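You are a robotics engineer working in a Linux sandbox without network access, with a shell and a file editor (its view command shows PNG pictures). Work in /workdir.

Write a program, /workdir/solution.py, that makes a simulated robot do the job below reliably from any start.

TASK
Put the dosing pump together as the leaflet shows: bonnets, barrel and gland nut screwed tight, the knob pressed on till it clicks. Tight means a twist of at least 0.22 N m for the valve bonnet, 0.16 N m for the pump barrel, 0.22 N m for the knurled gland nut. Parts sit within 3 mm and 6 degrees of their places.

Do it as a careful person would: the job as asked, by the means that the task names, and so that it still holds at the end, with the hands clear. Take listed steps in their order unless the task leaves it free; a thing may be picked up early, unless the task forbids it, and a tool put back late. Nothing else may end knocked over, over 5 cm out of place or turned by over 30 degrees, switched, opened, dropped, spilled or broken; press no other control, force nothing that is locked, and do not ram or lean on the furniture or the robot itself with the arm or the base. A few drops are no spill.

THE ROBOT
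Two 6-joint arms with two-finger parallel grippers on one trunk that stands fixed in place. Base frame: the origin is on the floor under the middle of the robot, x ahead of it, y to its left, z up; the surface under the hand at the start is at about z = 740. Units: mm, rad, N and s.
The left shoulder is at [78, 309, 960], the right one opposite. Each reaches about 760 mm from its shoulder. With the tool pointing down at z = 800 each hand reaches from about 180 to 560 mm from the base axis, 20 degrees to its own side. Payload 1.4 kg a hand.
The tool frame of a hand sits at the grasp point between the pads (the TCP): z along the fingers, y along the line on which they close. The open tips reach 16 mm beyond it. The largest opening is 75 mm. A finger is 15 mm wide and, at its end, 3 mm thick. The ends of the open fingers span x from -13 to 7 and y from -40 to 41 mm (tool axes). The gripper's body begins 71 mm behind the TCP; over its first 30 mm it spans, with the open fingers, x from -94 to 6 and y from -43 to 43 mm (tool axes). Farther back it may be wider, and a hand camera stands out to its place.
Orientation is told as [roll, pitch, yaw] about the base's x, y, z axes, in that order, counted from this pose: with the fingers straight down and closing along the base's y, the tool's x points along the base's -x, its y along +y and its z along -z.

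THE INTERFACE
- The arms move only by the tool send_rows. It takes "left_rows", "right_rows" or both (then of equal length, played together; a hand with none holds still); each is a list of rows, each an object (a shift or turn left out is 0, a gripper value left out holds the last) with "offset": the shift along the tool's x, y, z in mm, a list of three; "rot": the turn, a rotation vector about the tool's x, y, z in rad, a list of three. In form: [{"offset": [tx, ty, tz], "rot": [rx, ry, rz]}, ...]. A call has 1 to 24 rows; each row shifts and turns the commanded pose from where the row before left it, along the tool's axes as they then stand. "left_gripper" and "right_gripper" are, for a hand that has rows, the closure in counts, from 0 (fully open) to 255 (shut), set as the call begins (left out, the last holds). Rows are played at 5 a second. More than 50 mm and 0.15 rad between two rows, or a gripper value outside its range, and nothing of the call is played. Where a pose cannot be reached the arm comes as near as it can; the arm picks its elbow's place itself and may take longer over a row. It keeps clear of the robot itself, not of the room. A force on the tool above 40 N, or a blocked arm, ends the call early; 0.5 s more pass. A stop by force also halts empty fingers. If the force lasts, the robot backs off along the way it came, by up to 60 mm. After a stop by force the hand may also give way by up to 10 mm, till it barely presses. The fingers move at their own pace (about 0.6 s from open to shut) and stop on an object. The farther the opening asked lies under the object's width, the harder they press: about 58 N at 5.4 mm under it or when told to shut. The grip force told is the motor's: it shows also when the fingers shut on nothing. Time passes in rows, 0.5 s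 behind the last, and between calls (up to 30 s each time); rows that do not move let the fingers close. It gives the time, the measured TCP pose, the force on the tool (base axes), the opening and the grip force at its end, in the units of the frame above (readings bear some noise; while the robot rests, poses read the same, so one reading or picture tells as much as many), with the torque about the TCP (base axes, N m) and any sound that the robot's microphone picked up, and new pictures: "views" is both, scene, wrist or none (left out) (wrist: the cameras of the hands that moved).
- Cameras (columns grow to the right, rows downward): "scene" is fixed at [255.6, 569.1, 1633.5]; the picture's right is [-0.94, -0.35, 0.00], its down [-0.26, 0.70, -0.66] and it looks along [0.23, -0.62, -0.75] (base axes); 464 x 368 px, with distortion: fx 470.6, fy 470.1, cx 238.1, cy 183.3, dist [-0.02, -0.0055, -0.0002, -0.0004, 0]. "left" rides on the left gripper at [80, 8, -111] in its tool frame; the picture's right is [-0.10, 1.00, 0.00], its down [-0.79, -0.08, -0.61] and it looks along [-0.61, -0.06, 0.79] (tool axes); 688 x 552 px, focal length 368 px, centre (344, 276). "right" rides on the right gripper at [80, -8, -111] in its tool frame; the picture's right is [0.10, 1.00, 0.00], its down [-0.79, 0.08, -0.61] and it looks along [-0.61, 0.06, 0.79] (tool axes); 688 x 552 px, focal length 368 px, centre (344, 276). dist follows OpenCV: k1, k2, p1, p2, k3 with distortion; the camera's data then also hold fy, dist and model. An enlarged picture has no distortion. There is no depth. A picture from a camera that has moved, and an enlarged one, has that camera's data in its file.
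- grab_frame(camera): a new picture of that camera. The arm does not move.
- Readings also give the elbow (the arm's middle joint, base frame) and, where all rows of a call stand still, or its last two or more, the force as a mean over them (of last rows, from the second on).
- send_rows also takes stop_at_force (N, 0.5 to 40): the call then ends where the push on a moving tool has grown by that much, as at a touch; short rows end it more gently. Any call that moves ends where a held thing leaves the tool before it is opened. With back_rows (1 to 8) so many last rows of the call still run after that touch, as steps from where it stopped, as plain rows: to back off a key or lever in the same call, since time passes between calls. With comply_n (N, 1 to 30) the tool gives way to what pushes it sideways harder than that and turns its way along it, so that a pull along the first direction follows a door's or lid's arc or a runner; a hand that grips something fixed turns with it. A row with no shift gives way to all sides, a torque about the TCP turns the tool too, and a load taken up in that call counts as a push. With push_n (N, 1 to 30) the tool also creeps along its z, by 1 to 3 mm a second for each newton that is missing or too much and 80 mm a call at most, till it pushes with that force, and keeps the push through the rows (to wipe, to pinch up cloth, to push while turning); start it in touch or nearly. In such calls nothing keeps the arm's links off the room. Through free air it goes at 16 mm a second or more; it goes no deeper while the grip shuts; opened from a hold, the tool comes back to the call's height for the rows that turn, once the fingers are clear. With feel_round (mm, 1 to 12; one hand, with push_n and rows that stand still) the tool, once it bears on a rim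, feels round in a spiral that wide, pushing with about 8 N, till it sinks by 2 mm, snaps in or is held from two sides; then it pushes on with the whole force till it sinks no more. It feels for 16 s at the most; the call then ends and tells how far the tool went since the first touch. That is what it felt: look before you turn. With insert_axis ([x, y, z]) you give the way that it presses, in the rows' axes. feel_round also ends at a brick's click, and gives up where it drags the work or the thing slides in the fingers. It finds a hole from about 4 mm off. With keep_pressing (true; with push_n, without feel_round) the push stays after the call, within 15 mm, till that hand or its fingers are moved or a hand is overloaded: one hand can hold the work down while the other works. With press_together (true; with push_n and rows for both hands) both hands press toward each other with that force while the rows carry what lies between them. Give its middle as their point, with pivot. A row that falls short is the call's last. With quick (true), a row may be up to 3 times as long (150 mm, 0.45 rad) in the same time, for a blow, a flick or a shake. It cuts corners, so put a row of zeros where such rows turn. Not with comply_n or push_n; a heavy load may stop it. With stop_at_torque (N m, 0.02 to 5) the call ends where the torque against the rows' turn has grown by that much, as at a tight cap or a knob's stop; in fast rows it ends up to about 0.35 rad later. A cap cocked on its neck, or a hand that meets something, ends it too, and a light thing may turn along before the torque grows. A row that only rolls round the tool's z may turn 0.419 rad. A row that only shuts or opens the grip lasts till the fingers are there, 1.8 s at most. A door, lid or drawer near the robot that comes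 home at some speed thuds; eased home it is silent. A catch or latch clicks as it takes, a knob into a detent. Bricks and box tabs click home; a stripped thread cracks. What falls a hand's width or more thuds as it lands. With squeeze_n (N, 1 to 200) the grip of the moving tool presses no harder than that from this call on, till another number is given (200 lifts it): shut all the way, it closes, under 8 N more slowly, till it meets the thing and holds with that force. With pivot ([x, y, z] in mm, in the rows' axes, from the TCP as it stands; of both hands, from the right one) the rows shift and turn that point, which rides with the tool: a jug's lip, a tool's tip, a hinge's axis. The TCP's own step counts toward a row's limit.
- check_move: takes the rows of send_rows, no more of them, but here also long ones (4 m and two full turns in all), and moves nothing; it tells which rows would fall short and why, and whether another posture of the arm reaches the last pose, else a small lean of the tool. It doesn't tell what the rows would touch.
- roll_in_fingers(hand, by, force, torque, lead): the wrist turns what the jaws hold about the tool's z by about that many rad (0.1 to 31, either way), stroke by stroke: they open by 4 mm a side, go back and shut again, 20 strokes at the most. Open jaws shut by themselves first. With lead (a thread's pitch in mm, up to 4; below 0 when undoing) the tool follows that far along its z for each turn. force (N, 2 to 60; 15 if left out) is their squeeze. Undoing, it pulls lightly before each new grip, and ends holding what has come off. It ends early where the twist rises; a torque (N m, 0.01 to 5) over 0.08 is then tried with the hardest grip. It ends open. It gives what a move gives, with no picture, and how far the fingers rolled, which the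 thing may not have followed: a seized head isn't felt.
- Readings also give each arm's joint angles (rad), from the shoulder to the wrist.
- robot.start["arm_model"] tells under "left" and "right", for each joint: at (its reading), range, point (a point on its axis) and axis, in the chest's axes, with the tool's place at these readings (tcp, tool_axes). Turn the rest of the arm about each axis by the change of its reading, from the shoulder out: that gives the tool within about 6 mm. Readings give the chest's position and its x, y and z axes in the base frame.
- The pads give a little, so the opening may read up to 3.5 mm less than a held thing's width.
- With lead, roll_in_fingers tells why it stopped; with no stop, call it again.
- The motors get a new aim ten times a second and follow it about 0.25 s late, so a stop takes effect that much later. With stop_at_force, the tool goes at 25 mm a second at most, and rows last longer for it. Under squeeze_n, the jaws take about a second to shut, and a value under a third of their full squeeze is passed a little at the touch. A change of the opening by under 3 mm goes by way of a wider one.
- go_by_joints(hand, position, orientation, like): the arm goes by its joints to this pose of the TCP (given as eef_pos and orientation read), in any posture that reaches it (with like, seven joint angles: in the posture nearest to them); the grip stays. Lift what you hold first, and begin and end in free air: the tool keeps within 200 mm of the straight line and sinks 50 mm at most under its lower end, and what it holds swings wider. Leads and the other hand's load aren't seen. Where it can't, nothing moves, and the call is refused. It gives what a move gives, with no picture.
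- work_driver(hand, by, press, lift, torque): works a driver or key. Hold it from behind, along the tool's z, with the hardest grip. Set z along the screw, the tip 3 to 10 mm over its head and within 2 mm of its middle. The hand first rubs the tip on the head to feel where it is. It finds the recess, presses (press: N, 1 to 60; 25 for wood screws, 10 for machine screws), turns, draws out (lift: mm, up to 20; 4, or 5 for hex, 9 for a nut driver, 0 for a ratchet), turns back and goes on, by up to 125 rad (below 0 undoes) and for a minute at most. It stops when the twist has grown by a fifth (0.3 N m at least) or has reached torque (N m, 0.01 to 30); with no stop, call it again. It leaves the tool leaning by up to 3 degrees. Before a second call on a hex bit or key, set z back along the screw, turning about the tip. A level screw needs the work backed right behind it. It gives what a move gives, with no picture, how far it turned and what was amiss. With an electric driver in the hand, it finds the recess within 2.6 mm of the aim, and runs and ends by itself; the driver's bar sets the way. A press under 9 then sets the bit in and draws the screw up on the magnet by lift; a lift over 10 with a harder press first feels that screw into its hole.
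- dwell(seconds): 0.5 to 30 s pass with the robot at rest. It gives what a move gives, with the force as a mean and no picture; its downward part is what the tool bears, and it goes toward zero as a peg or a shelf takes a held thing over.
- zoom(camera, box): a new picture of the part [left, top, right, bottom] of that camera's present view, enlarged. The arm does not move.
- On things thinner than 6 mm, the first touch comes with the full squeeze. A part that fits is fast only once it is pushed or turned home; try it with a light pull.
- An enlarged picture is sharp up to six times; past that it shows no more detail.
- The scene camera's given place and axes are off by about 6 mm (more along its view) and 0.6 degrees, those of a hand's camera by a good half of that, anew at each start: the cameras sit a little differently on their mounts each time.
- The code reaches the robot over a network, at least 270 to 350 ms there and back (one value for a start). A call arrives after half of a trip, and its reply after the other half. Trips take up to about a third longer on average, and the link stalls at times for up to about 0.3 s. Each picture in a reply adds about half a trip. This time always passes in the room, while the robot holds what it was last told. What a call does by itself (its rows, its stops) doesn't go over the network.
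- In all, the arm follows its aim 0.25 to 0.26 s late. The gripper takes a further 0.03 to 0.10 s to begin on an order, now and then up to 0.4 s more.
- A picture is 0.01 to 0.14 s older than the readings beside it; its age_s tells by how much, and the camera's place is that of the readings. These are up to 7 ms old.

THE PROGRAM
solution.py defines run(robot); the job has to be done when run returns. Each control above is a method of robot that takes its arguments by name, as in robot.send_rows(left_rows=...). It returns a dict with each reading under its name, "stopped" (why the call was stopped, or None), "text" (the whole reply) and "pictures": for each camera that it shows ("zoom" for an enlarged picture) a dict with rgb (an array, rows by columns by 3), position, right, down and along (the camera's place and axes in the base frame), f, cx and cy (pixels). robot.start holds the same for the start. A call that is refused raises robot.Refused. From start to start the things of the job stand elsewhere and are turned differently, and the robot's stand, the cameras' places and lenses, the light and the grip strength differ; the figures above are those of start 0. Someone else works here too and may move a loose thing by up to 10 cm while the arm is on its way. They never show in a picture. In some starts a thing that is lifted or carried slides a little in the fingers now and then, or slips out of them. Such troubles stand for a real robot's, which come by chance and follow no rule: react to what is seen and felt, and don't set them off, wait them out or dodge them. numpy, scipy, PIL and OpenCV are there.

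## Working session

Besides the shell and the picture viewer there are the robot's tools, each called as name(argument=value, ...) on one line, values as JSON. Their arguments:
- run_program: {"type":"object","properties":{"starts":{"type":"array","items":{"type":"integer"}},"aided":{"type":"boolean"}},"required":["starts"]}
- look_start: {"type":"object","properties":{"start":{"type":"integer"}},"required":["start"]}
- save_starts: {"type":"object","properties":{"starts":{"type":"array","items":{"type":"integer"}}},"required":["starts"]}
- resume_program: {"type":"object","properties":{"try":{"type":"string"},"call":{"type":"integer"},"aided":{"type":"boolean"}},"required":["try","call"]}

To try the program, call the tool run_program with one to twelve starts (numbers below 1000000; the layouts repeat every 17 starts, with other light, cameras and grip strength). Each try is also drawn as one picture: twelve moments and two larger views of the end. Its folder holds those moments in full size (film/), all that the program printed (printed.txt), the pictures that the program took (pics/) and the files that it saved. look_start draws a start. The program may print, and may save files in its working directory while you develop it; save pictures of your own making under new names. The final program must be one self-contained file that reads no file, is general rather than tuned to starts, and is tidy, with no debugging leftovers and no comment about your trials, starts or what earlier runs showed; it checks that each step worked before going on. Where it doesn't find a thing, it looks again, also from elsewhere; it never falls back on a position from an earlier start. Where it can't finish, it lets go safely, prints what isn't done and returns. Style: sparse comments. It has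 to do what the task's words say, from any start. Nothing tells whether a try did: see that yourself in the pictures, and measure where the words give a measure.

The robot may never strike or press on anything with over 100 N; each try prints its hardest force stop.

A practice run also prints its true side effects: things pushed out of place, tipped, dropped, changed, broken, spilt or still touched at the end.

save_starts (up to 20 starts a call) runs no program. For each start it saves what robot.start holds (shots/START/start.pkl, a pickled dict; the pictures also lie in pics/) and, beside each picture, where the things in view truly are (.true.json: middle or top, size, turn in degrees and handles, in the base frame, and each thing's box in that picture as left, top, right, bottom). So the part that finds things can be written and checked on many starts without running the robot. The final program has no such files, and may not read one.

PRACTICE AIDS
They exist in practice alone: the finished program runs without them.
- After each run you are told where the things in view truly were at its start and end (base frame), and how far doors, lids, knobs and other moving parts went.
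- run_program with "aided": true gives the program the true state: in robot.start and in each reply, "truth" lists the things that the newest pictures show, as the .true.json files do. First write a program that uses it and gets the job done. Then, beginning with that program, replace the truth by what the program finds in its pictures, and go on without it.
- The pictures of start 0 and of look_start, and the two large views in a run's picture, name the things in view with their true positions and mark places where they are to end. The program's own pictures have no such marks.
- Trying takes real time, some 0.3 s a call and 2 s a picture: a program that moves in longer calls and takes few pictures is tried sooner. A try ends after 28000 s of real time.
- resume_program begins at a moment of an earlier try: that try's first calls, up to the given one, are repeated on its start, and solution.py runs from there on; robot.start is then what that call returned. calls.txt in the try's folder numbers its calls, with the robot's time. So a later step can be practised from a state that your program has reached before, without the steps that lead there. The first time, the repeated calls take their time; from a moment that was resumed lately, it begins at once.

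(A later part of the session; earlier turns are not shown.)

```bash
cd /workdir && cat src/vision.py src/coil.py
```

```text
def sample(image, uv):
    flat = np.float32(uv).reshape(-1, 2)
    flat = np.resize(flat, (-(-len(flat) // 1024), 1024, 2))
    out = cv2.remap(image, flat, None, cv2.INTER_LINEAR, borderMode=cv2.BORDER_REPLICATE)
    return out.reshape(-1, *image.shape[2:])[:uv.size // 2].reshape(uv.shape[:-1] + image.shape[2:])


def ramp(x, low, high):
    return np.clip((x - low) / (high - low), 0, 1)


def thin(points, count):
    return points[np.linspace(0, len(points) - 1, min(count, len(points))).astype(int)]


def facing(middle, axis):
    """Axes of a round part with its x turned to the camera, and the step of the angle it is seen from."""
    toward = -unit(middle)
    cos = (toward * axis).sum(-1)
    x = unit(toward - cos[..., None] * axis + 1e-9)
    axes = np.stack([x, np.cross(axis, x), axis + 0 * x], -1)
    return axes, np.round(np.degrees(np.arccos(np.clip(cos, -1, 1))) / 3).astype(int)


Sight = namedtuple("Sight", "shape middle axis covariance score")


class View:
    """A picture from a hand camera; all places are in the camera's own frame."""

    def __init__(self, rgb, f, centre, free, table):
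        self.rgb, self.f, self.centre, self.table = rgb, f, centre, np.float32(table)
        self.free, self.smaller = np.pad(free[2:-2, 2:-2], 2), {}

    @property
    @lru_cache(6)
    def smooth(self):
        return cv2.GaussianBlur(np.float32(self.rgb), (0, 0), 0.7)

    def pixel(self, P):
        return P[..., :2] / np.maximum(P[..., 2:], 1) * self.f + self.centre

    def ray(self, uv):
        d = (uv - self.centre) / self.f
        return np.concatenate([d, np.ones_like(d[..., :1])], -1)

    def shows(self, uv):
        h, w = self.free.shape
        i = np.clip(uv + .5, 0, [w - 1, h - 1]).astype(int)
        return self.free[i[..., 1], i[..., 0]] > 0

    def hide(self, shape, middle, axis):
        """Leave out what a part covers."""
        x, a = unit(np.cross(axis, middle)), np.arange(24)[:, None] * np.pi / 12
        circle = np.cos(a) * x + np.sin(a) * np.cross(axis, x)
        rims = [middle + (z - shape.height / 2) * axis + (r + 1.5) * circle for r, z in shape.profile[:, :2]]
        for pair in zip(rims, rims[1:] + rims):
            self.cover(np.vstack(pair))

    def cover(self, corners):
        if corners[:, 2].min() > 10:
            cv2.fillConvexPoly(self.free, cv2.convexHull(np.int32(self.pixel(corners))), 0)
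            self.smaller = {}

    def reduced(self, distance, density):
        """The picture scaled down to about so many pixels per mm at that distance."""
        k = int(max(1, round(self.f / distance / density)))
        if k > 1 and k not in self.smaller:
            h, w = (n // k for n in self.free.shape)
            rgb = cv2.resize(np.float32(self.rgb[:h * k, :w * k]), (w, h), interpolation=cv2.INTER_AREA)
            free = self.free[k // 2:h * k:k, k // 2:w * k:k]
            self.smaller[k] = View(rgb, self.f / k, (self.centre + .5) / k - .5, free, self.table)
        return self.smaller.get(k, self)

    @property
    @lru_cache(6)
    def maps(self):
        """Edge strength in eight directions, and how much each pixel is of each colour class."""
        gx, gy = (cv2.Sobel(self.smooth, -1, k, 1 - k, scale=1 / 8) for k in (1, 0))
        light = (self.smooth.mean(2) + 30) ** 2
        xx, xy, yy = ((a * b).sum(2) / light for a, b in ((gx, gx), (gx, gy), (gy, gy)))
        power = [np.sqrt(np.maximum(xx * np.cos(a) ** 2 + xy * np.sin(2 * a) + yy * np.sin(a) ** 2, 0))
                 for a in np.float32(np.arange(8) * np.pi / 8)]
        lines = [np.maximum(power[k] - 1.5 * power[k - 4], 0) for k in range(8)]
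        lines = np.array([cv2.GaussianBlur(cv2.dilate(g / (g + .04), np.ones((3, 3))), (0, 0), 1) for g in lines])
        r, g, b = np.moveaxis(self.smooth / self.table * np.float32([.58, .78, 1]), 2, 0)
        blue, top = (b - r) / (b + r + .15), np.maximum(np.maximum(r, g), b)
        grey = ramp(blue, .15, .08) * ramp(blue, -.22, -.12)
        warm, green = ramp(blue, -.15, -.3), (g - b) / np.maximum(r - b, .05)
        rough = np.sqrt(xx + yy)
        metal = .8 * ramp(blue, .17, .08) * ramp(top, .3, .5)
        return {"lines": lines - .7 * lines.mean(0), "white": grey * ramp(top, .6, 1), "grey": grey * ramp(top, .3, .5),
                "black": ramp(top, .36, .2), "red": warm * ramp(green, .45, .3), "yellow": warm * ramp(green, .45, .6),
                "table": ramp(blue, .1, .17) * ramp(top, .25, .4) * ramp(rough, .12, .05),
                "sparkle": np.maximum(cv2.GaussianBlur(ramp(rough, .05, .25), (0, 0), .8), metal)}

    def scores(self, shape, middles, axis, count, coarse=False):
        """How well the edges, the colour and the colour just outside match with the part's middle at each place."""
        axes, steps = facing(middles, axis)
        steps = steps // 2 * 2
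        out = np.zeros((len(middles), 3))
        lines, paint = self.maps["lines"], self.maps[shape.paint]
        for step in np.unique(steps):
            pick = steps == step
            E, face, halo = shape.aspect(step)
            turn = np.float32(axes[pick].transpose(1, 0, 2))
            middle = np.float32(middles[pick].T[..., None])

            def pixels(P):
                X, Y, Z = turn @ np.float32(P - [0, 0, shape.height / 2]).T + middle
                k = np.float32(self.f) / np.maximum(Z, 1)
                return X * k + np.float32(self.centre[0]), Y * k + np.float32(self.centre[1])

            def cells(u, v):
                h, w = self.free.shape
                i = np.clip(v + .5, 0, h - 1).astype(np.int32) * w + np.clip(u + .5, 0, w - 1).astype(np.int32)
                return i, self.free.ravel()[i]

            E = thin(E[E[:, 6] >= .5 * coarse], count)
            (u, v), (u1, v1) = pixels(E[:, :3]), pixels(E[:, :3] + E[:, 3:6])
            way = (np.arctan2(v1 - v, u1 - u) * (8 / np.pi) + 12.5).astype(np.int32) & 7
            i, seen = cells(u, v)
            weight = np.float32(E[:, 6])
            total = np.maximum(seen @ weight, .8 * weight.sum())
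            out[pick, 0] = lines.ravel()[way * self.free.size + i] * seen @ weight / total
            for k, P in ((1, thin(face, count // 2)), (2, thin(halo, count // 3))):
                i, seen = cells(*pixels(P))
                out[pick, k] = (paint.ravel()[i] * seen).sum(1) / np.maximum(seen.sum(1), .7 * len(P))
        return out

    def painted(self, sight, clear):
        """How much of the part's face has the part's colour, where nothing hides it."""
        shape, (axes, step) = sight.shape, facing(sight.middle, sight.axis)
        P = (shape.aspect(int(step))[1] - [0, 0, shape.height / 2]) @ axes.T
        uv = self.pixel(P + sight.middle)
        seen = self.shows(uv) & clear(P)
        return (sample(self.maps[shape.paint], uv) @ seen + 1) / (seen.sum() + 2)

    def nearest_edges(self, uv, normal, reach):
        steps = np.arange(-reach - 1, reach + 1.1, .5)
        line = uv[:, None] + steps[:, None] * normal[:, None]
        along = (normal[:, ::-1] * [1, -1])[:, None]
        colour = sum(sample(self.smooth, line + k * along) for k in (-1.2, 0, 1.2)) / 3
        slope = norm(colour[:, 2:] - colour[:, :-2], axis=-1)
        a, b, c, steps = slope[:, :-2], slope[:, 1:-1], slope[:, 2:], steps[2:-2]
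        strength = b / (b + .06 * (colour[:, 2:-2].mean(-1) + 30)) * ((b >= a) & (b > c))
        best = np.arange(len(uv)), (strength * np.exp(-.5 * (steps / (.6 * reach)) ** 2)).argmax(1)
        a, b, c = a[best], b[best], c[best]
        return steps[best[1]] + np.clip(.25 * (a - c) / np.minimum(a - 2 * b + c, -1e-9), -.5, .5), strength[best]

    def pull(self, P, D, weight, about, reach, clear=True):
        """Normal equations for the shift and the turn about a point that lay these edge points on the picture's."""
        uv = self.pixel(P)
        normal = unit(self.pixel(P + .01 * D) - uv + 1e-12)[:, ::-1] * [1, -1]
        seen = self.shows(uv) * weight * clear
        miss, strength = self.nearest_edges(uv, normal, reach)
        G = self.f / P[:, 2:] * np.c_[normal, -(normal * P[:, :2]).sum(1) / P[:, 2]]
        score = (seen * strength * np.exp(-.5 * miss ** 2)).sum() / max(seen.sum(), .25 * weight.sum())
        return np.c_[G, np.cross(P - about, G)], miss, seen * strength, score

    def refine(self, shape, middle, axis, slack, tilt=0.05, depth=0.05, clear=None):
        """Fit a part within `slack` mm of the place given; `clear` tells which points about its middle aren't hidden."""
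        start = np.r_[middle, axis]
        ray, distance = unit(middle), norm(middle)
        prior = np.zeros((6, 6))
        prior[:3, :3] = np.eye(3) / 30 ** 2 + np.outer(ray, ray) / (depth * distance) ** 2
        prior[3:, 3:] = np.eye(3) / tilt ** 2
        first, step = max(2.5, slack * self.f / distance), None
        for reach in np.r_[np.geomspace(first, 2, 3 + int(first > 5)), 2, 2]:
            before, (axes, step) = step, facing(middle, axis)
            E = shape.aspect(int(step))[0]
            P = (E[:, :3] - [0, 0, shape.height / 2]) @ axes.T
            if step != before:
                seen = True if clear is None else clear(P)
            J, miss, weight, score = self.pull(P + middle, E[:, 3:6] @ axes.T, E[:, 6], middle, reach, seen)
            J[:, 3:] = np.cross(J[:, 3:], axis)
            x, H = robust_step(J, miss, weight, reach, prior, np.r_[middle, axis] - start)
            middle, axis = middle + x[:3], unit(axis + x[3:])
        ray, distance = unit(middle), norm(middle)
        floor = np.diag([.12 ** 2] * 3 + [.006 ** 2] * 3) * 1.0
        floor[:3, :3] += np.outer(ray, ray) * distance ** 2 * (.005 ** 2 + (.2 * distance / self.f / shape.radius) ** 2)
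        return Sight(shape, middle, axis, np.linalg.inv(H) + floor, score)

    def polish(self, sight, clear):
        """Fit a part again from a little off in every way, as long as that helps."""
        best = self.refine(*sight[:3], 1, .15, clear=clear)
        for _ in range(3):
            shape, middle, axis, _, score = best
            side, swing = unit(np.cross(middle, axis)), 2.5 / shape.size
            shifts, turns = [.04 * middle, 2.5 * axis, 2.5 * side], [.2 * np.cross(side, axis), swing * side]
            starts = [(middle + k * shift, axis) for shift in shifts for k in (1, -1)]
            starts += [(middle, unit(axis + k * turn)) for turn in turns for k in (1, -1)]
            best = max([best] + [self.refine(shape, *start, 1.2, .15, clear=clear) for start in starts], key=lambda s: s.score)
            if best.score < score + .02:
                break
        return best


def robust_step(J, miss, weight, reach, prior, drift):
    x = np.zeros(J.shape[1])
    for _ in range(3):
        w = weight / (1 + ((miss - J @ x) / (.3 * reach)) ** 2) * min(1, 40 / max(weight.sum(), 1)) / .35 ** 2
        H = J.T @ (J * w[:, None]) + prior
        x = np.linalg.solve(H, J.T @ (w * miss) - prior @ drift)
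    return x, H


def peaks(places, values, spacing, count, least):
    values, out = values.copy(), []
    while len(out) < count and len(values) and values.max() > least:
        out.append(values.argmax())
        values[norm(places - places[out[-1]], axis=1) < spacing] = -np.inf
    return out


def merit(shape, scores):
    edges, paint, halo = np.moveaxis(scores, -1, 0)
    if shape.paint == "sparkle":
        return .3 * edges + paint - halo
    return edges + .3 * paint - (0 if shape.paint == "grey" else .3 * halo)


def candidates(view, shape, up, drop, axis, count, region):
    """Likely places, within a region, for the middle of a part that lies `drop` below the camera."""
    h, w = view.free.shape
    uv = np.stack(np.meshgrid(np.arange(3, w - 3, 2), np.arange(3, h - 3, 2)), -1).reshape(-1, 2)
    width = int(shape.size * view.f / drop) * 2 + 1
    likely = cv2.blur(view.maps[shape.paint], (width, width)) > (.04 if shape.kind == "piston" else .12)
    uv = uv[(likely & (view.free > 0))[uv[:, 1], uv[:, 0]]]
    rays = view.ray(uv)
    middles = rays * (drop / np.maximum(-rays @ up, 1e-3))[:, None]
    middles = middles[region(middles)]
    if len(middles) > 1500:
        rough = merit(shape, view.scores(shape, middles, axis, 20, coarse=True))
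        middles = middles[np.argsort(-rough)[:1500]]
    rough = merit(shape, view.scores(shape, middles, axis, 90))
    return [(rough[i], middles[i]) for i in peaks(middles, rough, shape.radius, count, .2)]


# Sections of a finger: tool z, near and far tool x, thickness.
FINGER = np.array([(15, 6, -6, 3), (0, 7, -18, 4.6), (-20, 7, -34, 8), (-36, 7, -46, 14.5), (-52, 8, -60, 24),
                   (-70, 8, -70, 24)])


def finger_edges(width):
    near, far = np.array([5.8, 0, 14.9]), np.array([-5.85, 0, 14.9])
    lines = [(near + [0, 2.9, 0], [7, 4.55, 0], 20), (near, near + [0, 2.9, 0], 4), (near, far, 12),
             (far, [-25.6, 0, -10], 30)]
    E = np.vstack([np.c_[np.linspace(a, b, n + 4)[2:-2] + [0, width / 2, 0], np.tile(unit(np.subtract(b, a)), (n, 1))]
                   for a, b, n in lines])
    E = np.vstack([E, E * [1, -1, 1, 1, -1, 1]])
    return E[:, :3], E[:, 3:]


def mask_fingers(view, tool, width, margin):
    """Mark the gripper in the view; `tool` is the tool's pose in the camera's frame."""
    hulls = [[(x, y, z) for x in (8, -60) for y in (-70, 70) for z in (-62, -75)]]
    for side in (1, -1):
        for pair in zip(FINGER, FINGER[1:]):
            hulls.append([(x, side * (width / 2 + y), z) for z, *xs, thick in pair for x in xs for y in (0, thick)])
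    mask = np.zeros_like(view.free)
    for hull in hulls:
        cv2.fillConvexPoly(mask, cv2.convexHull(np.int32(view.pixel(apply(tool, hull)))), 1)
    mask[int(max(0, view.pixel(apply(tool, [8, 0, -62]))[1])):] = 1
    grow = int(margin * view.f / 140) * 2 + 1
    return 1 - cv2.dilate(mask, np.ones((grow, grow)))


def fit_fingers(view, tool, width):
    """The tool's pose in the camera's frame, as the open fingers show it; and how well they matched."""
    P, D = finger_edges(width)
    small = view.reduced(140, 1.5)
    grid = np.arange(-9, 9.1, .6)
    shifts = np.stack(np.meshgrid(grid, grid, np.arange(-12, 13, 3.)), -1).reshape(-1, 1, 3)
    Q, way = apply(tool, P), small.pixel(apply(tool, P + D)) - small.pixel(apply(tool, P))
    way = np.round(np.arctan2(way[:, 1], way[:, 0]) * 8 / np.pi + 4).astype(int) % 8
    i = np.clip(small.pixel(Q + shifts) + .5, 0, np.array(small.free.shape[::-1]) - 1).astype(int)
    x = np.r_[shifts[small.maps["lines"][way, i[..., 1], i[..., 0]].mean(1).argmax(), 0], 0, 0, 0]
    prior = np.diag(1 / np.r_[3, 3, 5, [.006] * 3] ** 2)
    for reach in (8, 5, 3, 2, 2):
        T = pose(rot(x[3:]), x[:3]) @ tool
        J, miss, weight, score = view.pull(apply(T, P), D @ T[:3, :3].T, np.ones(len(P)), x[:3], reach)
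        x = x + robust_step(J, miss, weight, reach, prior, x)[0]
    return pose(rot(x[3:]), x[:3]) @ tool, score


COIL_TURNS = np.linspace(0, 6, 1200)
COIL_RISE = np.interp(COIL_TURNS, [0, 1, 5, 6], [-7.15, -5.45, 5.45, 7.15])
DENSITY, HALF = 4, 48


def wire_bands(image):
    bands = cv2.GaussianBlur(image, (0, 0), .9) - cv2.GaussianBlur(image, (0, 0), 3)
    return bands / np.sqrt(cv2.GaussianBlur(bands ** 2, (0, 0), 5) + .04 ** 2)


def draw_coil(axis, phase, distance, scale):
    """The spring's wire as it shows straight ahead, light along its middle and dark at its sides."""
    x = unit(np.cross([1e-3, 1e-4, 1], axis))
    a = (2 * np.pi * COIL_TURNS + phase)[:, None]
    P = 6.15 * (np.cos(a) * x + np.sin(a) * np.cross(axis, x)) + COIL_RISE[:, None] * axis
    uv = P[:, :2] / (1 + P[:, 2:] / distance)
    across, t = unit(np.gradient(uv, axis=0) + 1e-9)[:, ::-1] * [1, -1], np.linspace(-1, 1, 11)
    order = np.argsort(-P[:, 2])
    i = np.int32(np.clip((uv[order, None] + .95 * t[:, None] * across[order, None]) * DENSITY * scale + HALF + .5, 0, 2 * HALF))
    image = np.full((2 * HALF + 1,) * 2, .3, np.float32)
    image[i[..., 1], i[..., 0]] = 1 - t ** 2
    return wire_bands(image * .6)


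def fit_coil(view, middle, axes, slack, clear=None):
    """Match the spring's wire near a place, starting from each of these axes."""
    distance, ray = norm(middle), unit(middle)
    R = rot(unit(np.cross(UP, ray) + 1e-12) * np.arccos(ray[2]))
    n = HALF + int(slack * DENSITY) + 2
    grid = np.stack(np.meshgrid(*[np.arange(-n, n + 1) / DENSITY] * 2), -1) @ R[:, :2].T + middle
    view = view.reduced(middle[2], 1.3 * DENSITY)
    uv = view.pixel(grid)
    seen = np.float32(view.shows(uv) if clear is None else view.shows(uv) & clear(grid))
    patch = wire_bands(sample(np.sqrt(np.float32(view.rgb[..., 0]) / 255), uv)) * cv2.erode(seen, np.ones((5, 5)))

    def match(axis, phase, scale, low, high):
        drawn = draw_coil(axis, phase, distance, scale)
        window = (slice(low[1], high[1] + 2 * HALF + 1), slice(low[0], high[0] + 2 * HALF + 1))
        shown = np.maximum(cv2.matchTemplate(seen[window], drawn ** 2, cv2.TM_CCORR) / (drawn ** 2).sum(), .6)
        fit = cv2.matchTemplate(patch[window], drawn, cv2.TM_CCORR) / (drawn ** 2).sum() / np.sqrt(shown)
        return fit.max(), low + cv2.minMaxLoc(fit)[3]

    last = np.full(2, 2 * (n - HALF))
    starts = [(*match(axis, phase, 1, last * 0, last), axis, phase, 1)
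              for axis in np.reshape(axes, (-1, 3)) @ R for phase in np.arange(8) * np.pi / 4]
    fits = []
    for best in sorted(starts, key=lambda s: -s[0])[:4]:
        for step in (.16, .08, .08, .04, .04, .02):
            for change in np.vstack([np.eye(5), -np.eye(5)]) * step:
                _, at, axis, phase, scale = best
                trial = unit(axis + change[:3]), phase + 4 * change[3], scale + .3 * change[4]
                best = max(best, (*match(*trial, np.maximum(at - 3, 0), np.minimum(at + 3, last)), *trial), key=lambda s: s[0])
        fits.append(best)
    score, at, axis, _, scale = max(fits, key=lambda s: s[0])
    middle = (middle + R[:, :2] @ (at - last / 2) / DENSITY) / scale
    covariance = block_diag(np.eye(3) * .35 ** 2 + np.outer(ray, ray) * (.03 * distance) ** 2, np.eye(3) * .06 ** 2)
    return Sight(SHAPES["spring"], middle, R @ axis, covariance, score)
```

```bash
cd /workdir && cat src/arm.py src/plan.py
```

```text
# How far each joint trails its command while it moves, and how much more for each metre of lever that it bears.
FRICTION, BEARING = rad([.41, .43, .28, .56, .68, .61]), rad([0, 2.08, 2.07, 4.5, 0, 0])
STIFFNESS = np.array([75, 75, 75, 10, 10, 10])
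WEIGHT = {"bonnet": 1.5, "barrel": 1.5, "nut": 1.5, "piston": 1.2}
ROW_SHIFT, ROW_TURN = 48, 0.145


class Trouble(Exception):
    """A step didn't work out."""


class Stopped(Trouble):
    """The robot ended a move early."""


class Misheld(Trouble):
    """The load has to be set down and taken anew."""


class Lost(Trouble):
    """A part isn't where it should be; it was last known at `place`."""

    def __init__(self, kind, place, why):
        super().__init__(f"the {kind} {why}")
        self.kind, self.place = kind, place


def steps_between(A, B, shift, turn):
    angle = rotvec(A[:3, :3].T @ B[:3, :3])
    n = int(np.ceil(max(norm(B[:3, 3] - A[:3, 3]) / shift, norm(angle) / turn, 1e-6)))
    t = np.arange(1, n + 1)[:, None] / n
    return pose(A[:3, :3] @ rot(t * angle), A[:3, 3] + t * (B[:3, 3] - A[:3, 3]))


class Arm:
    def __init__(self, robot, world, hand):
        self.robot, self.world, self.hand = robot, world, hand
        self.rig = Rig(world, robot.start, hand)
        self.chain, self.side = self.rig.chain, 1 if hand == "left" else -1
        self.load, self.tilt, self.clicked, self.barred = None, np.zeros(3), False, []
        self.sense, self.command, self.table = np.zeros(6), None, np.array([80., 108, 139])
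        self.note(robot.start)

    def note(self, reply):
        self.reply, self.q = reply, self.chain.ik(read_pose(reply, self.hand))[0]
        self.width = reply[self.hand + "_gripper_width"]
        self.clicked |= any(line.startswith("heard") and ("snap" in line or "click" in line) for line in reply.get("text", "").split("\n"))

    @property
    def pose(self):
        return self.rig.tool(self.q, self.sense)

    def anchor(self):
        """Rows are steps from the commanded pose; a move by the joints makes that pose known."""
        T = shifted(self.chain.fk(self.q), 2 * UP)
        angles = Rotation.from_matrix(T[:3, :3] @ DOWN).as_euler("xyz")
        self.command = self.chain.fk(self.q)
        with suppress(self.robot.Refused):
            self.note(self.robot.go_by_joints(hand=self.hand, position=T[:3, 3].tolist(), orientation=angles.tolist(),
                                              like=self.reply[self.hand + "_joint angles"]))
            self.command = T

    def send(self, commands=(), still=1, opening=None, **options):
        """Play commanded joint angles, one to a row."""
        if self.command is None and len(commands):
            self.anchor()
        rows = []
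        low, high = self.chain.range.T
        for goal in self.chain.fk(np.clip(np.reshape(commands, (-1, 6)), low + .01, high - .01)):
            for T in steps_between(self.command, goal, ROW_SHIFT, ROW_TURN):
                step = inv(self.command) @ T
                rows.append({"offset": step[:3, 3].tolist(), "rot": rotvec(step[:3, :3]).tolist()})
                self.command = T
        rows += [{}] * still
        if opening is not None:
            options[self.hand + "_gripper"] = int(round(255 * (1 - np.clip(opening / 75, 0, 1))))
        views = options.pop("views", "none")
        for part in np.array_split(np.arange(len(rows)), [*range(len(rows) % 24 or 24, len(rows), 24)]):
            last = part[-1] == len(rows) - 1
            self.note(self.robot.send_rows(**{self.hand + "_rows": [rows[i] for i in part]}, **options,
                                           views=views if last else "none"))
            stopped, short = self.reply["stopped"], "out of reach" in self.reply["text"]
            if stopped or short:
                log("STOP", self.reply["stopped"], [line for line in self.reply["text"].split("\n") if "reach" in line])
                self.command = self.chain.fk(self.q) if "is now the measured one" in self.reply["text"] else None
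            if short and len(commands) and not stopped:
                stopped = "out of reach"
                self.barred.append(self.q)
            if self.load is not None and (self.width < 4 or "left the tool" in str(stopped)):
                load, self.load = self.load, None
                raise Lost(load.shape.kind, apply(self.pose, load.middle), "fell from the fingers")
            if stopped:
                raise Stopped(f"the {self.hand} arm was stopped: {stopped}")

    def friction(self, q):
        return self.sense * (FRICTION + BEARING * np.abs(self.rig.levers(q)))

    def lag(self, q):
        """How far the joints trail their commands, from friction and under the load's weight."""
        if self.load is None:
            return self.friction(q)
        return self.friction(q) - WEIGHT.get(self.load.shape.kind, 0) * self.rig.levers(q, self.load.middle) / STIFFNESS

    def lead(self, path, play=rad(.08)):
        """Commands that draw the joints along a path in spite of their lag."""
        commands, before = [], self.q
        for q in path:
            self.sense = np.clip(self.sense + (q - before) / play, -1, 1)
            commands.append(q + self.lag(q))
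            before = q
        return np.array(commands)

    def release(self, opening):
        """Relax the joints and open the fingers."""
        self.load = None
        with suppress(Stopped):
            self.send([self.q], still=1)
        self.send(still=3, opening=opening)

    def push(self, force):
        """Press the load straight down, by commanding the soft joints beyond where they stand."""
        goal = self.q + self.friction(self.q) + force * self.rig.levers(self.q, self.load.middle) / STIFFNESS
        self.send(np.linspace(self.q + self.lag(self.q) + self.trim, goal, 5)[1:], still=3)

    def paced(self, path, speed, final):
        """A joint path in steps of `speed` mm to a row that shorten to `final` at its end."""
        path = np.vstack([self.q, path])
        T = self.chain.fk(path)
        turns = norm(rotvec(T[:-1, :3, :3].transpose(0, 2, 1) @ T[1:, :3, :3]), axis=1)
        way = np.r_[0, np.cumsum(np.maximum(norm(np.diff(T[:, :3, 3], axis=0), axis=1), 300 * turns) + 1e-6)]
        left, step = [0], final
        while left[-1] < way[-1]:
            left.append(left[-1] + step)
            step = min(speed, 1.6 * step, max(speed / 3, (way[-1] - left[-1]) / 2))
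        marks = way[-1] * (1 - np.array(left[-2::-1]) / left[-1])
        return np.stack([np.interp(marks, way, joint) for joint in path.T], 1)

    def follow(self, path, speed=40, final=4, **options):
        self.send(self.lead(self.paced(path, speed, final)), **options)

    @property
    def trim(self):
        """By how much the joints trail their commands more than was expected."""
        return np.zeros(6) if self.command is None else self.chain.ik(self.command)[0] - self.q - self.lag(self.q)

    @property
    def foot(self):
        return PINCH if self.load is None else self.load.middle - self.load.axis * self.load.shape.height / 2

    def tipped(self, T, tilt):
        R, foot = rot(tilt), apply(T, self.foot)
        return pose(R @ T[:3, :3], foot + R @ (T[:3, 3] - foot))

    def lean_in(self, T):
        """A small tilt that, dying out on the way down from a pose, keeps every joint moving: none then sticks."""
        tilts = np.stack(np.meshgrid(*[rad([-2.5, 0, 2.5])] * 3), -1).reshape(-1, 3)
        end = self.rig.joints(shifted(T, -RUN_UP * UP))[0]
        plain, moves = end - self.rig.joints(T)[0], end - self.rig.joints(self.tipped(T, tilts))[0]
        against = np.abs(plain) * (plain * moves < 0)
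        return tilts[((np.abs(moves) / [.4, 1, .8, 1, 1, 1]).min(1) - 3 * against.sum(1)).argmax()]

    def approaches(self, above, afresh=False):
        """Trims for tries at one way down; before each new try the hand rises, so that the joints lag as they did."""
        trims = []
        for _ in range(5):
            trims.append(self.trim)
            if afresh or len(trims) > 1:
                sense = self.sense
                self.follow(self.line(above), 8, 4, still=0)
                self.sense = sense
            yield np.mean(trims[-3:], 0)

    def carry_on(self, goals, speed, trim=None, **options):
        """Go on through true poses with the trim that the joints need now, or needed on such a way before."""
        trim = self.trim if trim is None else trim
        path = np.vstack([self.line(goal, start) for start, goal in zip([self.pose] + goals, goals)])
        self.send(self.lead(self.paced(path, speed, 1), rad(.3)) + trim, **options)

    def line(self, T, start=None):
        """Joint angles along the straight way to a true pose."""
        return self.rig.joints(steps_between(self.pose if start is None else start, T, 3, .02), self.sense)[0]

    def look(self, box=None):
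        """A picture from the hand camera at rest; with a box, an enlarged part of it."""
        if box is None:
            picture = self.robot.grab_frame(camera=self.hand)["pictures"][self.hand]
        else:
            picture = self.robot.zoom(camera=self.hand, box=[int(n) for n in box])["pictures"]["zoom"]
        return self.develop(picture)

    def develop(self, picture):
        pixels = picture["rgb"][::4, ::4].reshape(-1, 3).astype(float)
        blue = pixels[(pixels[:, 2] > 1.35 * pixels[:, 0]) & (pixels[:, 2] > 60)]
        if len(blue) > .1 * len(pixels):
            self.table = np.median(blue, 0)
        view = View(picture["rgb"], picture["f"], np.array([picture["cx"], picture["cy"]]) - .5,
                    np.ones(picture["rgb"].shape[:2], np.uint8), self.table)
        view.free &= mask_fingers(view, inv(self.rig.mount), self.width, 1.2)
        q = self.chain.ik(camera_pose(picture) @ inv(self.rig.told_mount))[0]
        return Look(self.rig, q, self.sense.copy(), view)

    def glance(self):
        """The picture that came with the last move."""
        return self.develop(self.reply["pictures"][self.hand])

    def close_up(self, points, margin=8):
        """An enlarged picture of these points of the world."""
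        lens = self.robot.start["pictures"][self.hand]
        h, w = lens["rgb"].shape[:2]
        P = apply(inv(self.pose @ self.rig.mount), points)
        uv = P[:, :2] / P[:, 2:] * lens["f"] + [lens["cx"], lens["cy"]]
        half = np.ptp(uv, axis=0) / 2 + margin * lens["f"] / P[:, 2].min()
        half = np.array([w, h]) * np.clip((half / [w, h]).max(), 1 / 12, .5)
        middle = np.clip((uv.min(0) + uv.max(0)) / 2, half, [w, h] - half)
        return self.look(np.round(np.r_[middle - half, middle + half]))

    def find_fingers(self):
        """Place the camera on the hand by what it shows of the open fingers."""
        view = self.close_up(apply(self.pose, finger_edges(self.width)[0]), 14).view
        view.free[2:-2, 2:-2] = 1
        tool, score = fit_fingers(view, inv(self.rig.told_mount), 75)
        if score > .6:
            self.rig.finger_mount = inv(tool)
        return score > .6


# Where the fingertips end above a part's bottom, and the width between the pads there.
GRIP = {"seat": (10, 28), "poppet": (15, 19), "spring": (4, 14), "ring": (1.8, 39), "bush": (8.5, 38), "bonnet": (29, 30),
        "barrel": (42, 40), "nut": (14, 50), "piston": (68, 12), "knob": (7, 26)}
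# The tilt from which a part still falls back on its bottom, and the tilt with which it lies on its side.
TIPPING = {"seat": .25, "spring": .3, "ring": .5, "bush": .4, "bonnet": .3, "barrel": .28, "nut": .4, "piston": .14, "knob": .35}
LYING = {"bonnet": 1.8, "barrel": 1.66, "piston": 1.69}
PINCH, RUN_UP, HOVER = np.array([0, 0, 9.0]), 20, 18
TURNS, LEANS = rad(np.arange(-115, 116, 5.)), rad(np.r_[-40, -37, -34, -30:45:5, 43:60:2, 62, 65])
Load = namedtuple("Load", "shape middle axis")


def box_points(low, high, step):
    grid = np.stack(np.meshgrid(*[np.linspace(a, b, int((b - a) / step) + 2) for a, b in zip(low, high)]), -1).reshape(-1, 3)
    return grid[((grid == low) | (grid == high)).any(1)]


BODY = np.vstack([box_points([-92, -44, -100], [6, 44, -64], 14), box_points([-80, -40, -200], [-8, 40, -100], 25),
                  box_points([0, -12, -132], [80, 12, -116], 20),
                  apply(pose(rot([0, -.66, 0]), [80, 0, -111]), box_points([-12, -21, -23], [12, 21, 0], 14))])

# The hand as the robot sees it when it keeps clear of itself: middles and radii.
BALLS = np.array([[-21, 0, -16.5, 47], [-38, 0, -68, 71], [-44, 0, -166, 38], [90, 0, -112, 19]])


@lru_cache
def hand_points(width):
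    """Points on the hand, in the tool's frame."""
    points = []
    for z in (15, 11, 6, 0, -7, -14, -22, -30, -40, -52, -62):
        near, far, thick = (np.interp(-z, -FINGER[:, 0], FINGER[:, k]) for k in (1, 2, 3))
        points += [(x, side * (width / 2 + y), z) for x in np.linspace(near, far, 3 + int(z < 0) + int(z < -25))
                   for y in (0, thick) for side in (1, -1)]
    return np.vstack([points, BODY])


def part_points(shape, middle, axis):
    x, a = unit(np.cross(axis, [.3, .5, .2])), np.arange(10)[:, None] * np.pi / 5
    circle = np.cos(a) * x + np.sin(a) * np.cross(axis, x)
    return np.vstack([middle + (z - shape.height / 2) * axis + r * circle for r, z in shape.hull])


def outline(arm, opening):
    """Points on the hand and on its load."""
    return np.vstack([hand_points(opening)] + ([] if arm.load is None else [part_points(*arm.load)]))


def screened(C, place, solids):
    """Whether another part is in the line of sight from each of these cameras to a place."""
    line = place + np.linspace(.05, .8, 30)[:, None] * (C[..., None, :3, 3] - place)
    near = [solid for solid in solids if isinstance(solid, Thing) and 10 < norm(level(solid.middle - place)) < 200]
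    return np.any([solid.distance(line).min(-1) < 2 for solid in near], 0)


def clearances(T, points, solids):
    """The gaps at each tool pose between the points and the table and each solid; more is asked far from the tips."""
    P, extra = apply(T, points), .07 * np.clip(norm((points - PINCH)[:, ::2], axis=1) - 8, 0, 80)
    gaps = [(P[..., 2] - TABLE - extra).min(-1)]
    for solid in solids:
        near = np.abs(P - solid.middle).max(-1) < solid.size + 30
        if near.any():
            gap = np.full(near.shape, 99.)
            gap[near] = solid.distance(P[near])
            gaps.append((gap - extra).min(-1))
    return np.array(gaps)


def crowding(T, points, solids):
    gaps = clearances(T, points, solids)
    return np.where(gaps > 0, np.maximum(4 / (gaps.clip(0) + .7) - .25, 0), np.inf).sum(0)


def body_gap(arm, q):
    """How far the hand is from the beam that the arms stand on and from the arm's own foot."""
    def outside(*d):
        return norm(np.maximum(d, 0), axis=0) + np.minimum(np.max(d, 0), 0) - BALLS[:, 3]

    x, y, z = np.moveaxis(apply(arm.chain.fk(q), BALLS[:, :3]), -1, 0)
    foot = np.hypot(x - arm.chain.base[0], y - arm.chain.base[1])
    return np.minimum(outside(x - 162, np.abs(y) - 435, z - 848), outside(foot - 60, z - 1010)).min(-1)


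def strain(arm, T):
    """The joint angles for tool poses, and a cost that grows toward the arm's limits and is infinite past them."""
    q, stretch = arm.rig.joints(T)
    low, high = arm.chain.range.T
    true = q + np.maximum(arm.rig.bend(q, 0), 0)
    room, gap = np.degrees(np.minimum(q - low, high - true).min(-1)), body_gap(arm, q)
    stretch = np.maximum(stretch, np.cos((q[..., 2] - arm.chain.zero[2]) / 2))
    cost = 3 * ramp(stretch, .9, .995) ** 2 + 2 * ramp(room, 10, 1.5) ** 2 + 4 * ramp(gap, 35, 0) ** 2
    cost += ramp(abs(q[..., 4] - np.pi / 2), .3, 1.3) + sum(5 * ramp(norm(q - barred, axis=-1), .4, .1) for barred in arm.barred)
    return q, np.where((room > 1.5) & (stretch < .995) & (gap > 0), cost, np.inf)


def held(shape, lean, tips, tilt=0):
    """A part between the fingers when they lean so far and it is tilted so far; their tips end `tips` above its bottom."""
    def reach(slant):
        slant = min(abs(slant), 1.2)
        return 6 * np.cos(slant) + 5.8 * np.sin(slant)

    axis, vertical = attitude(0, lean + tilt)[2], attitude(0, lean)[2]
    middle = (shape.height / 2 - tips - reach(lean + tilt)) * axis
    return Load(shape, PINCH + middle - max(0, middle @ vertical + reach(lean) + 1.8 - shape.rest(tilt)) * vertical, axis)


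def at_the_tips(load, lean):
    """The same grip, but higher up and with the part further out, for a little more reach."""
    return load._replace(middle=load.middle + np.array([4, 0, -2.5]) @ attitude(0, lean))


def slant(load):
    """The lean of the fingers at which the load is upright."""
    return np.arctan2(-load.axis[0], -load.axis[2])


def carrying(load, middle, heading, tilt=0):
    """Tool poses that hold a load with its middle there and its top tilted so far toward the heading."""
    forward = unit(np.cross([0, 1, 0], load.axis))
    R = rot(np.multiply.outer(heading, UP)) @ rot([0, tilt, 0]) @ np.array([forward, np.cross(load.axis, forward), load.axis])
    return pose(R, middle - R @ load.middle)


def bearing(v):
    return np.arctan2(v[1], v[0])


def effort(arm, T, rise, widths, solids):
    """The cost of coming down to each tool pose from `rise` above it."""
    cost = np.max([strain(arm, shifted(T, height * UP))[1] for height in (0, rise, rise + RUN_UP)], 0)
    ok = np.isfinite(cost)
    if ok.any():
        points = np.vstack([hand_points(width) for width in widths])
        cost[ok] += np.max([crowding(shifted(T[ok], height * UP), points, solids) for height in (0, 10, rise)], 0)
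    return cost


def best_heading(arm, load, middle, rise, widths, solids, tilt=0, turns=TURNS):
    """The cheapest heading to come down on a place, and its cost."""
    headings = bearing(middle[:2] - arm.chain.base) + turns
    T = carrying(load, middle, headings, tilt)
    cost = effort(arm, T, rise, widths, solids) + .1 * np.abs(np.sin(turns))
    cost += 1.2 * screened(shifted(T @ arm.rig.mount, rise * UP), middle, solids)
    return cost.min(), headings[cost.argmin()]


def widest_stroke(arm, load, middle, rise, width, solids):
    """The headings between which the hand can swing furthest round a part."""
    headings = bearing(middle[:2] - arm.chain.base) + TURNS
    T = carrying(load, middle, headings)
    ok = strain(arm, T)[1] < 1.6
    if ok.any():
        ok[ok] = crowding(T[ok], hand_points(width), solids) < 1.6
    runs = np.flatnonzero(np.diff(np.r_[0, ok, 0])).reshape(-1, 2)
    low, high = max(runs, key=np.ptp, default=(0, 1))
    entry = effort(arm, T[low:high], rise, [width], solids) + .1 * np.arange(high - low)[::-1]
    return (headings[high - 1], headings[low], headings[low + entry.argmin()]) if np.isfinite(entry.min()) else (0, 0, 0)


def route(arm, goal, solids, opening):
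    """A joint path to a tool pose, clear of the solids and as low as can be."""
    ends, points = np.array([arm.q, arm.rig.joints(goal)[0]]), np.vstack([hand_points(round(arm.width)), outline(arm, opening)])
    best, widest = None, -np.inf
    for height, pull in [(height, pull) for pull in (0, 70, 150) for height in (0, 800, 830, 860, 890, 920, 950, 990)]:
        vias = [ends[0], raised(arm, ends[0], height, pull), raised(arm, ends[1], height, pull), ends[1]]
        path = np.vstack([np.linspace(a, b, int(norm(b - a) / .02) + 2) for a, b in zip(vias, vias[1:])])
        T = arm.rig.tool(path)
        gaps = clearances(T, points, solids).min(0)
        wanted = np.min([np.full(len(T), 16)] + [min(gaps[k], 16) - 1.5 + .15 * norm(T[:, :3, 3] - T[k, :3, 3], axis=1) for k in (0, -1)], 0)
        spare = (gaps - wanted).min() - 30 * np.isinf(strain(arm, T[5:-5])[1]).mean() if len(T) > 10 else (gaps - wanted).min()
        if spare > widest:
            best, widest = path, spare
        if spare > -.5:
            break
    if widest < -12:
        raise Trouble(f"the {arm.hand} hand finds no free way")
    return best


def raised(arm, q, height, pull):
    """The posture lifted to a height and drawn toward the shoulder, leaning more where the arm needs it."""
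    T = arm.rig.tool(q)
    out = unit(np.r_[T[:2, 3] - arm.chain.base, 0])
    pull = min(pull, max(0, norm(T[:2, 3] - arm.chain.base) - 330))
    place = T[:3, 3] + max(0, height - T[2, 3]) * UP - pull * out
    if norm(place - T[:3, 3]) < 1:
        return q
    options, cost = strain(arm, pose(rot(np.multiply.outer(rad(np.arange(0, 40, 3.)), np.cross(out, UP))) @ T[:3, :3], place))
    return options[(cost + .15 * np.arange(len(cost))).argmin()] if np.isfinite(cost).any() else q
```

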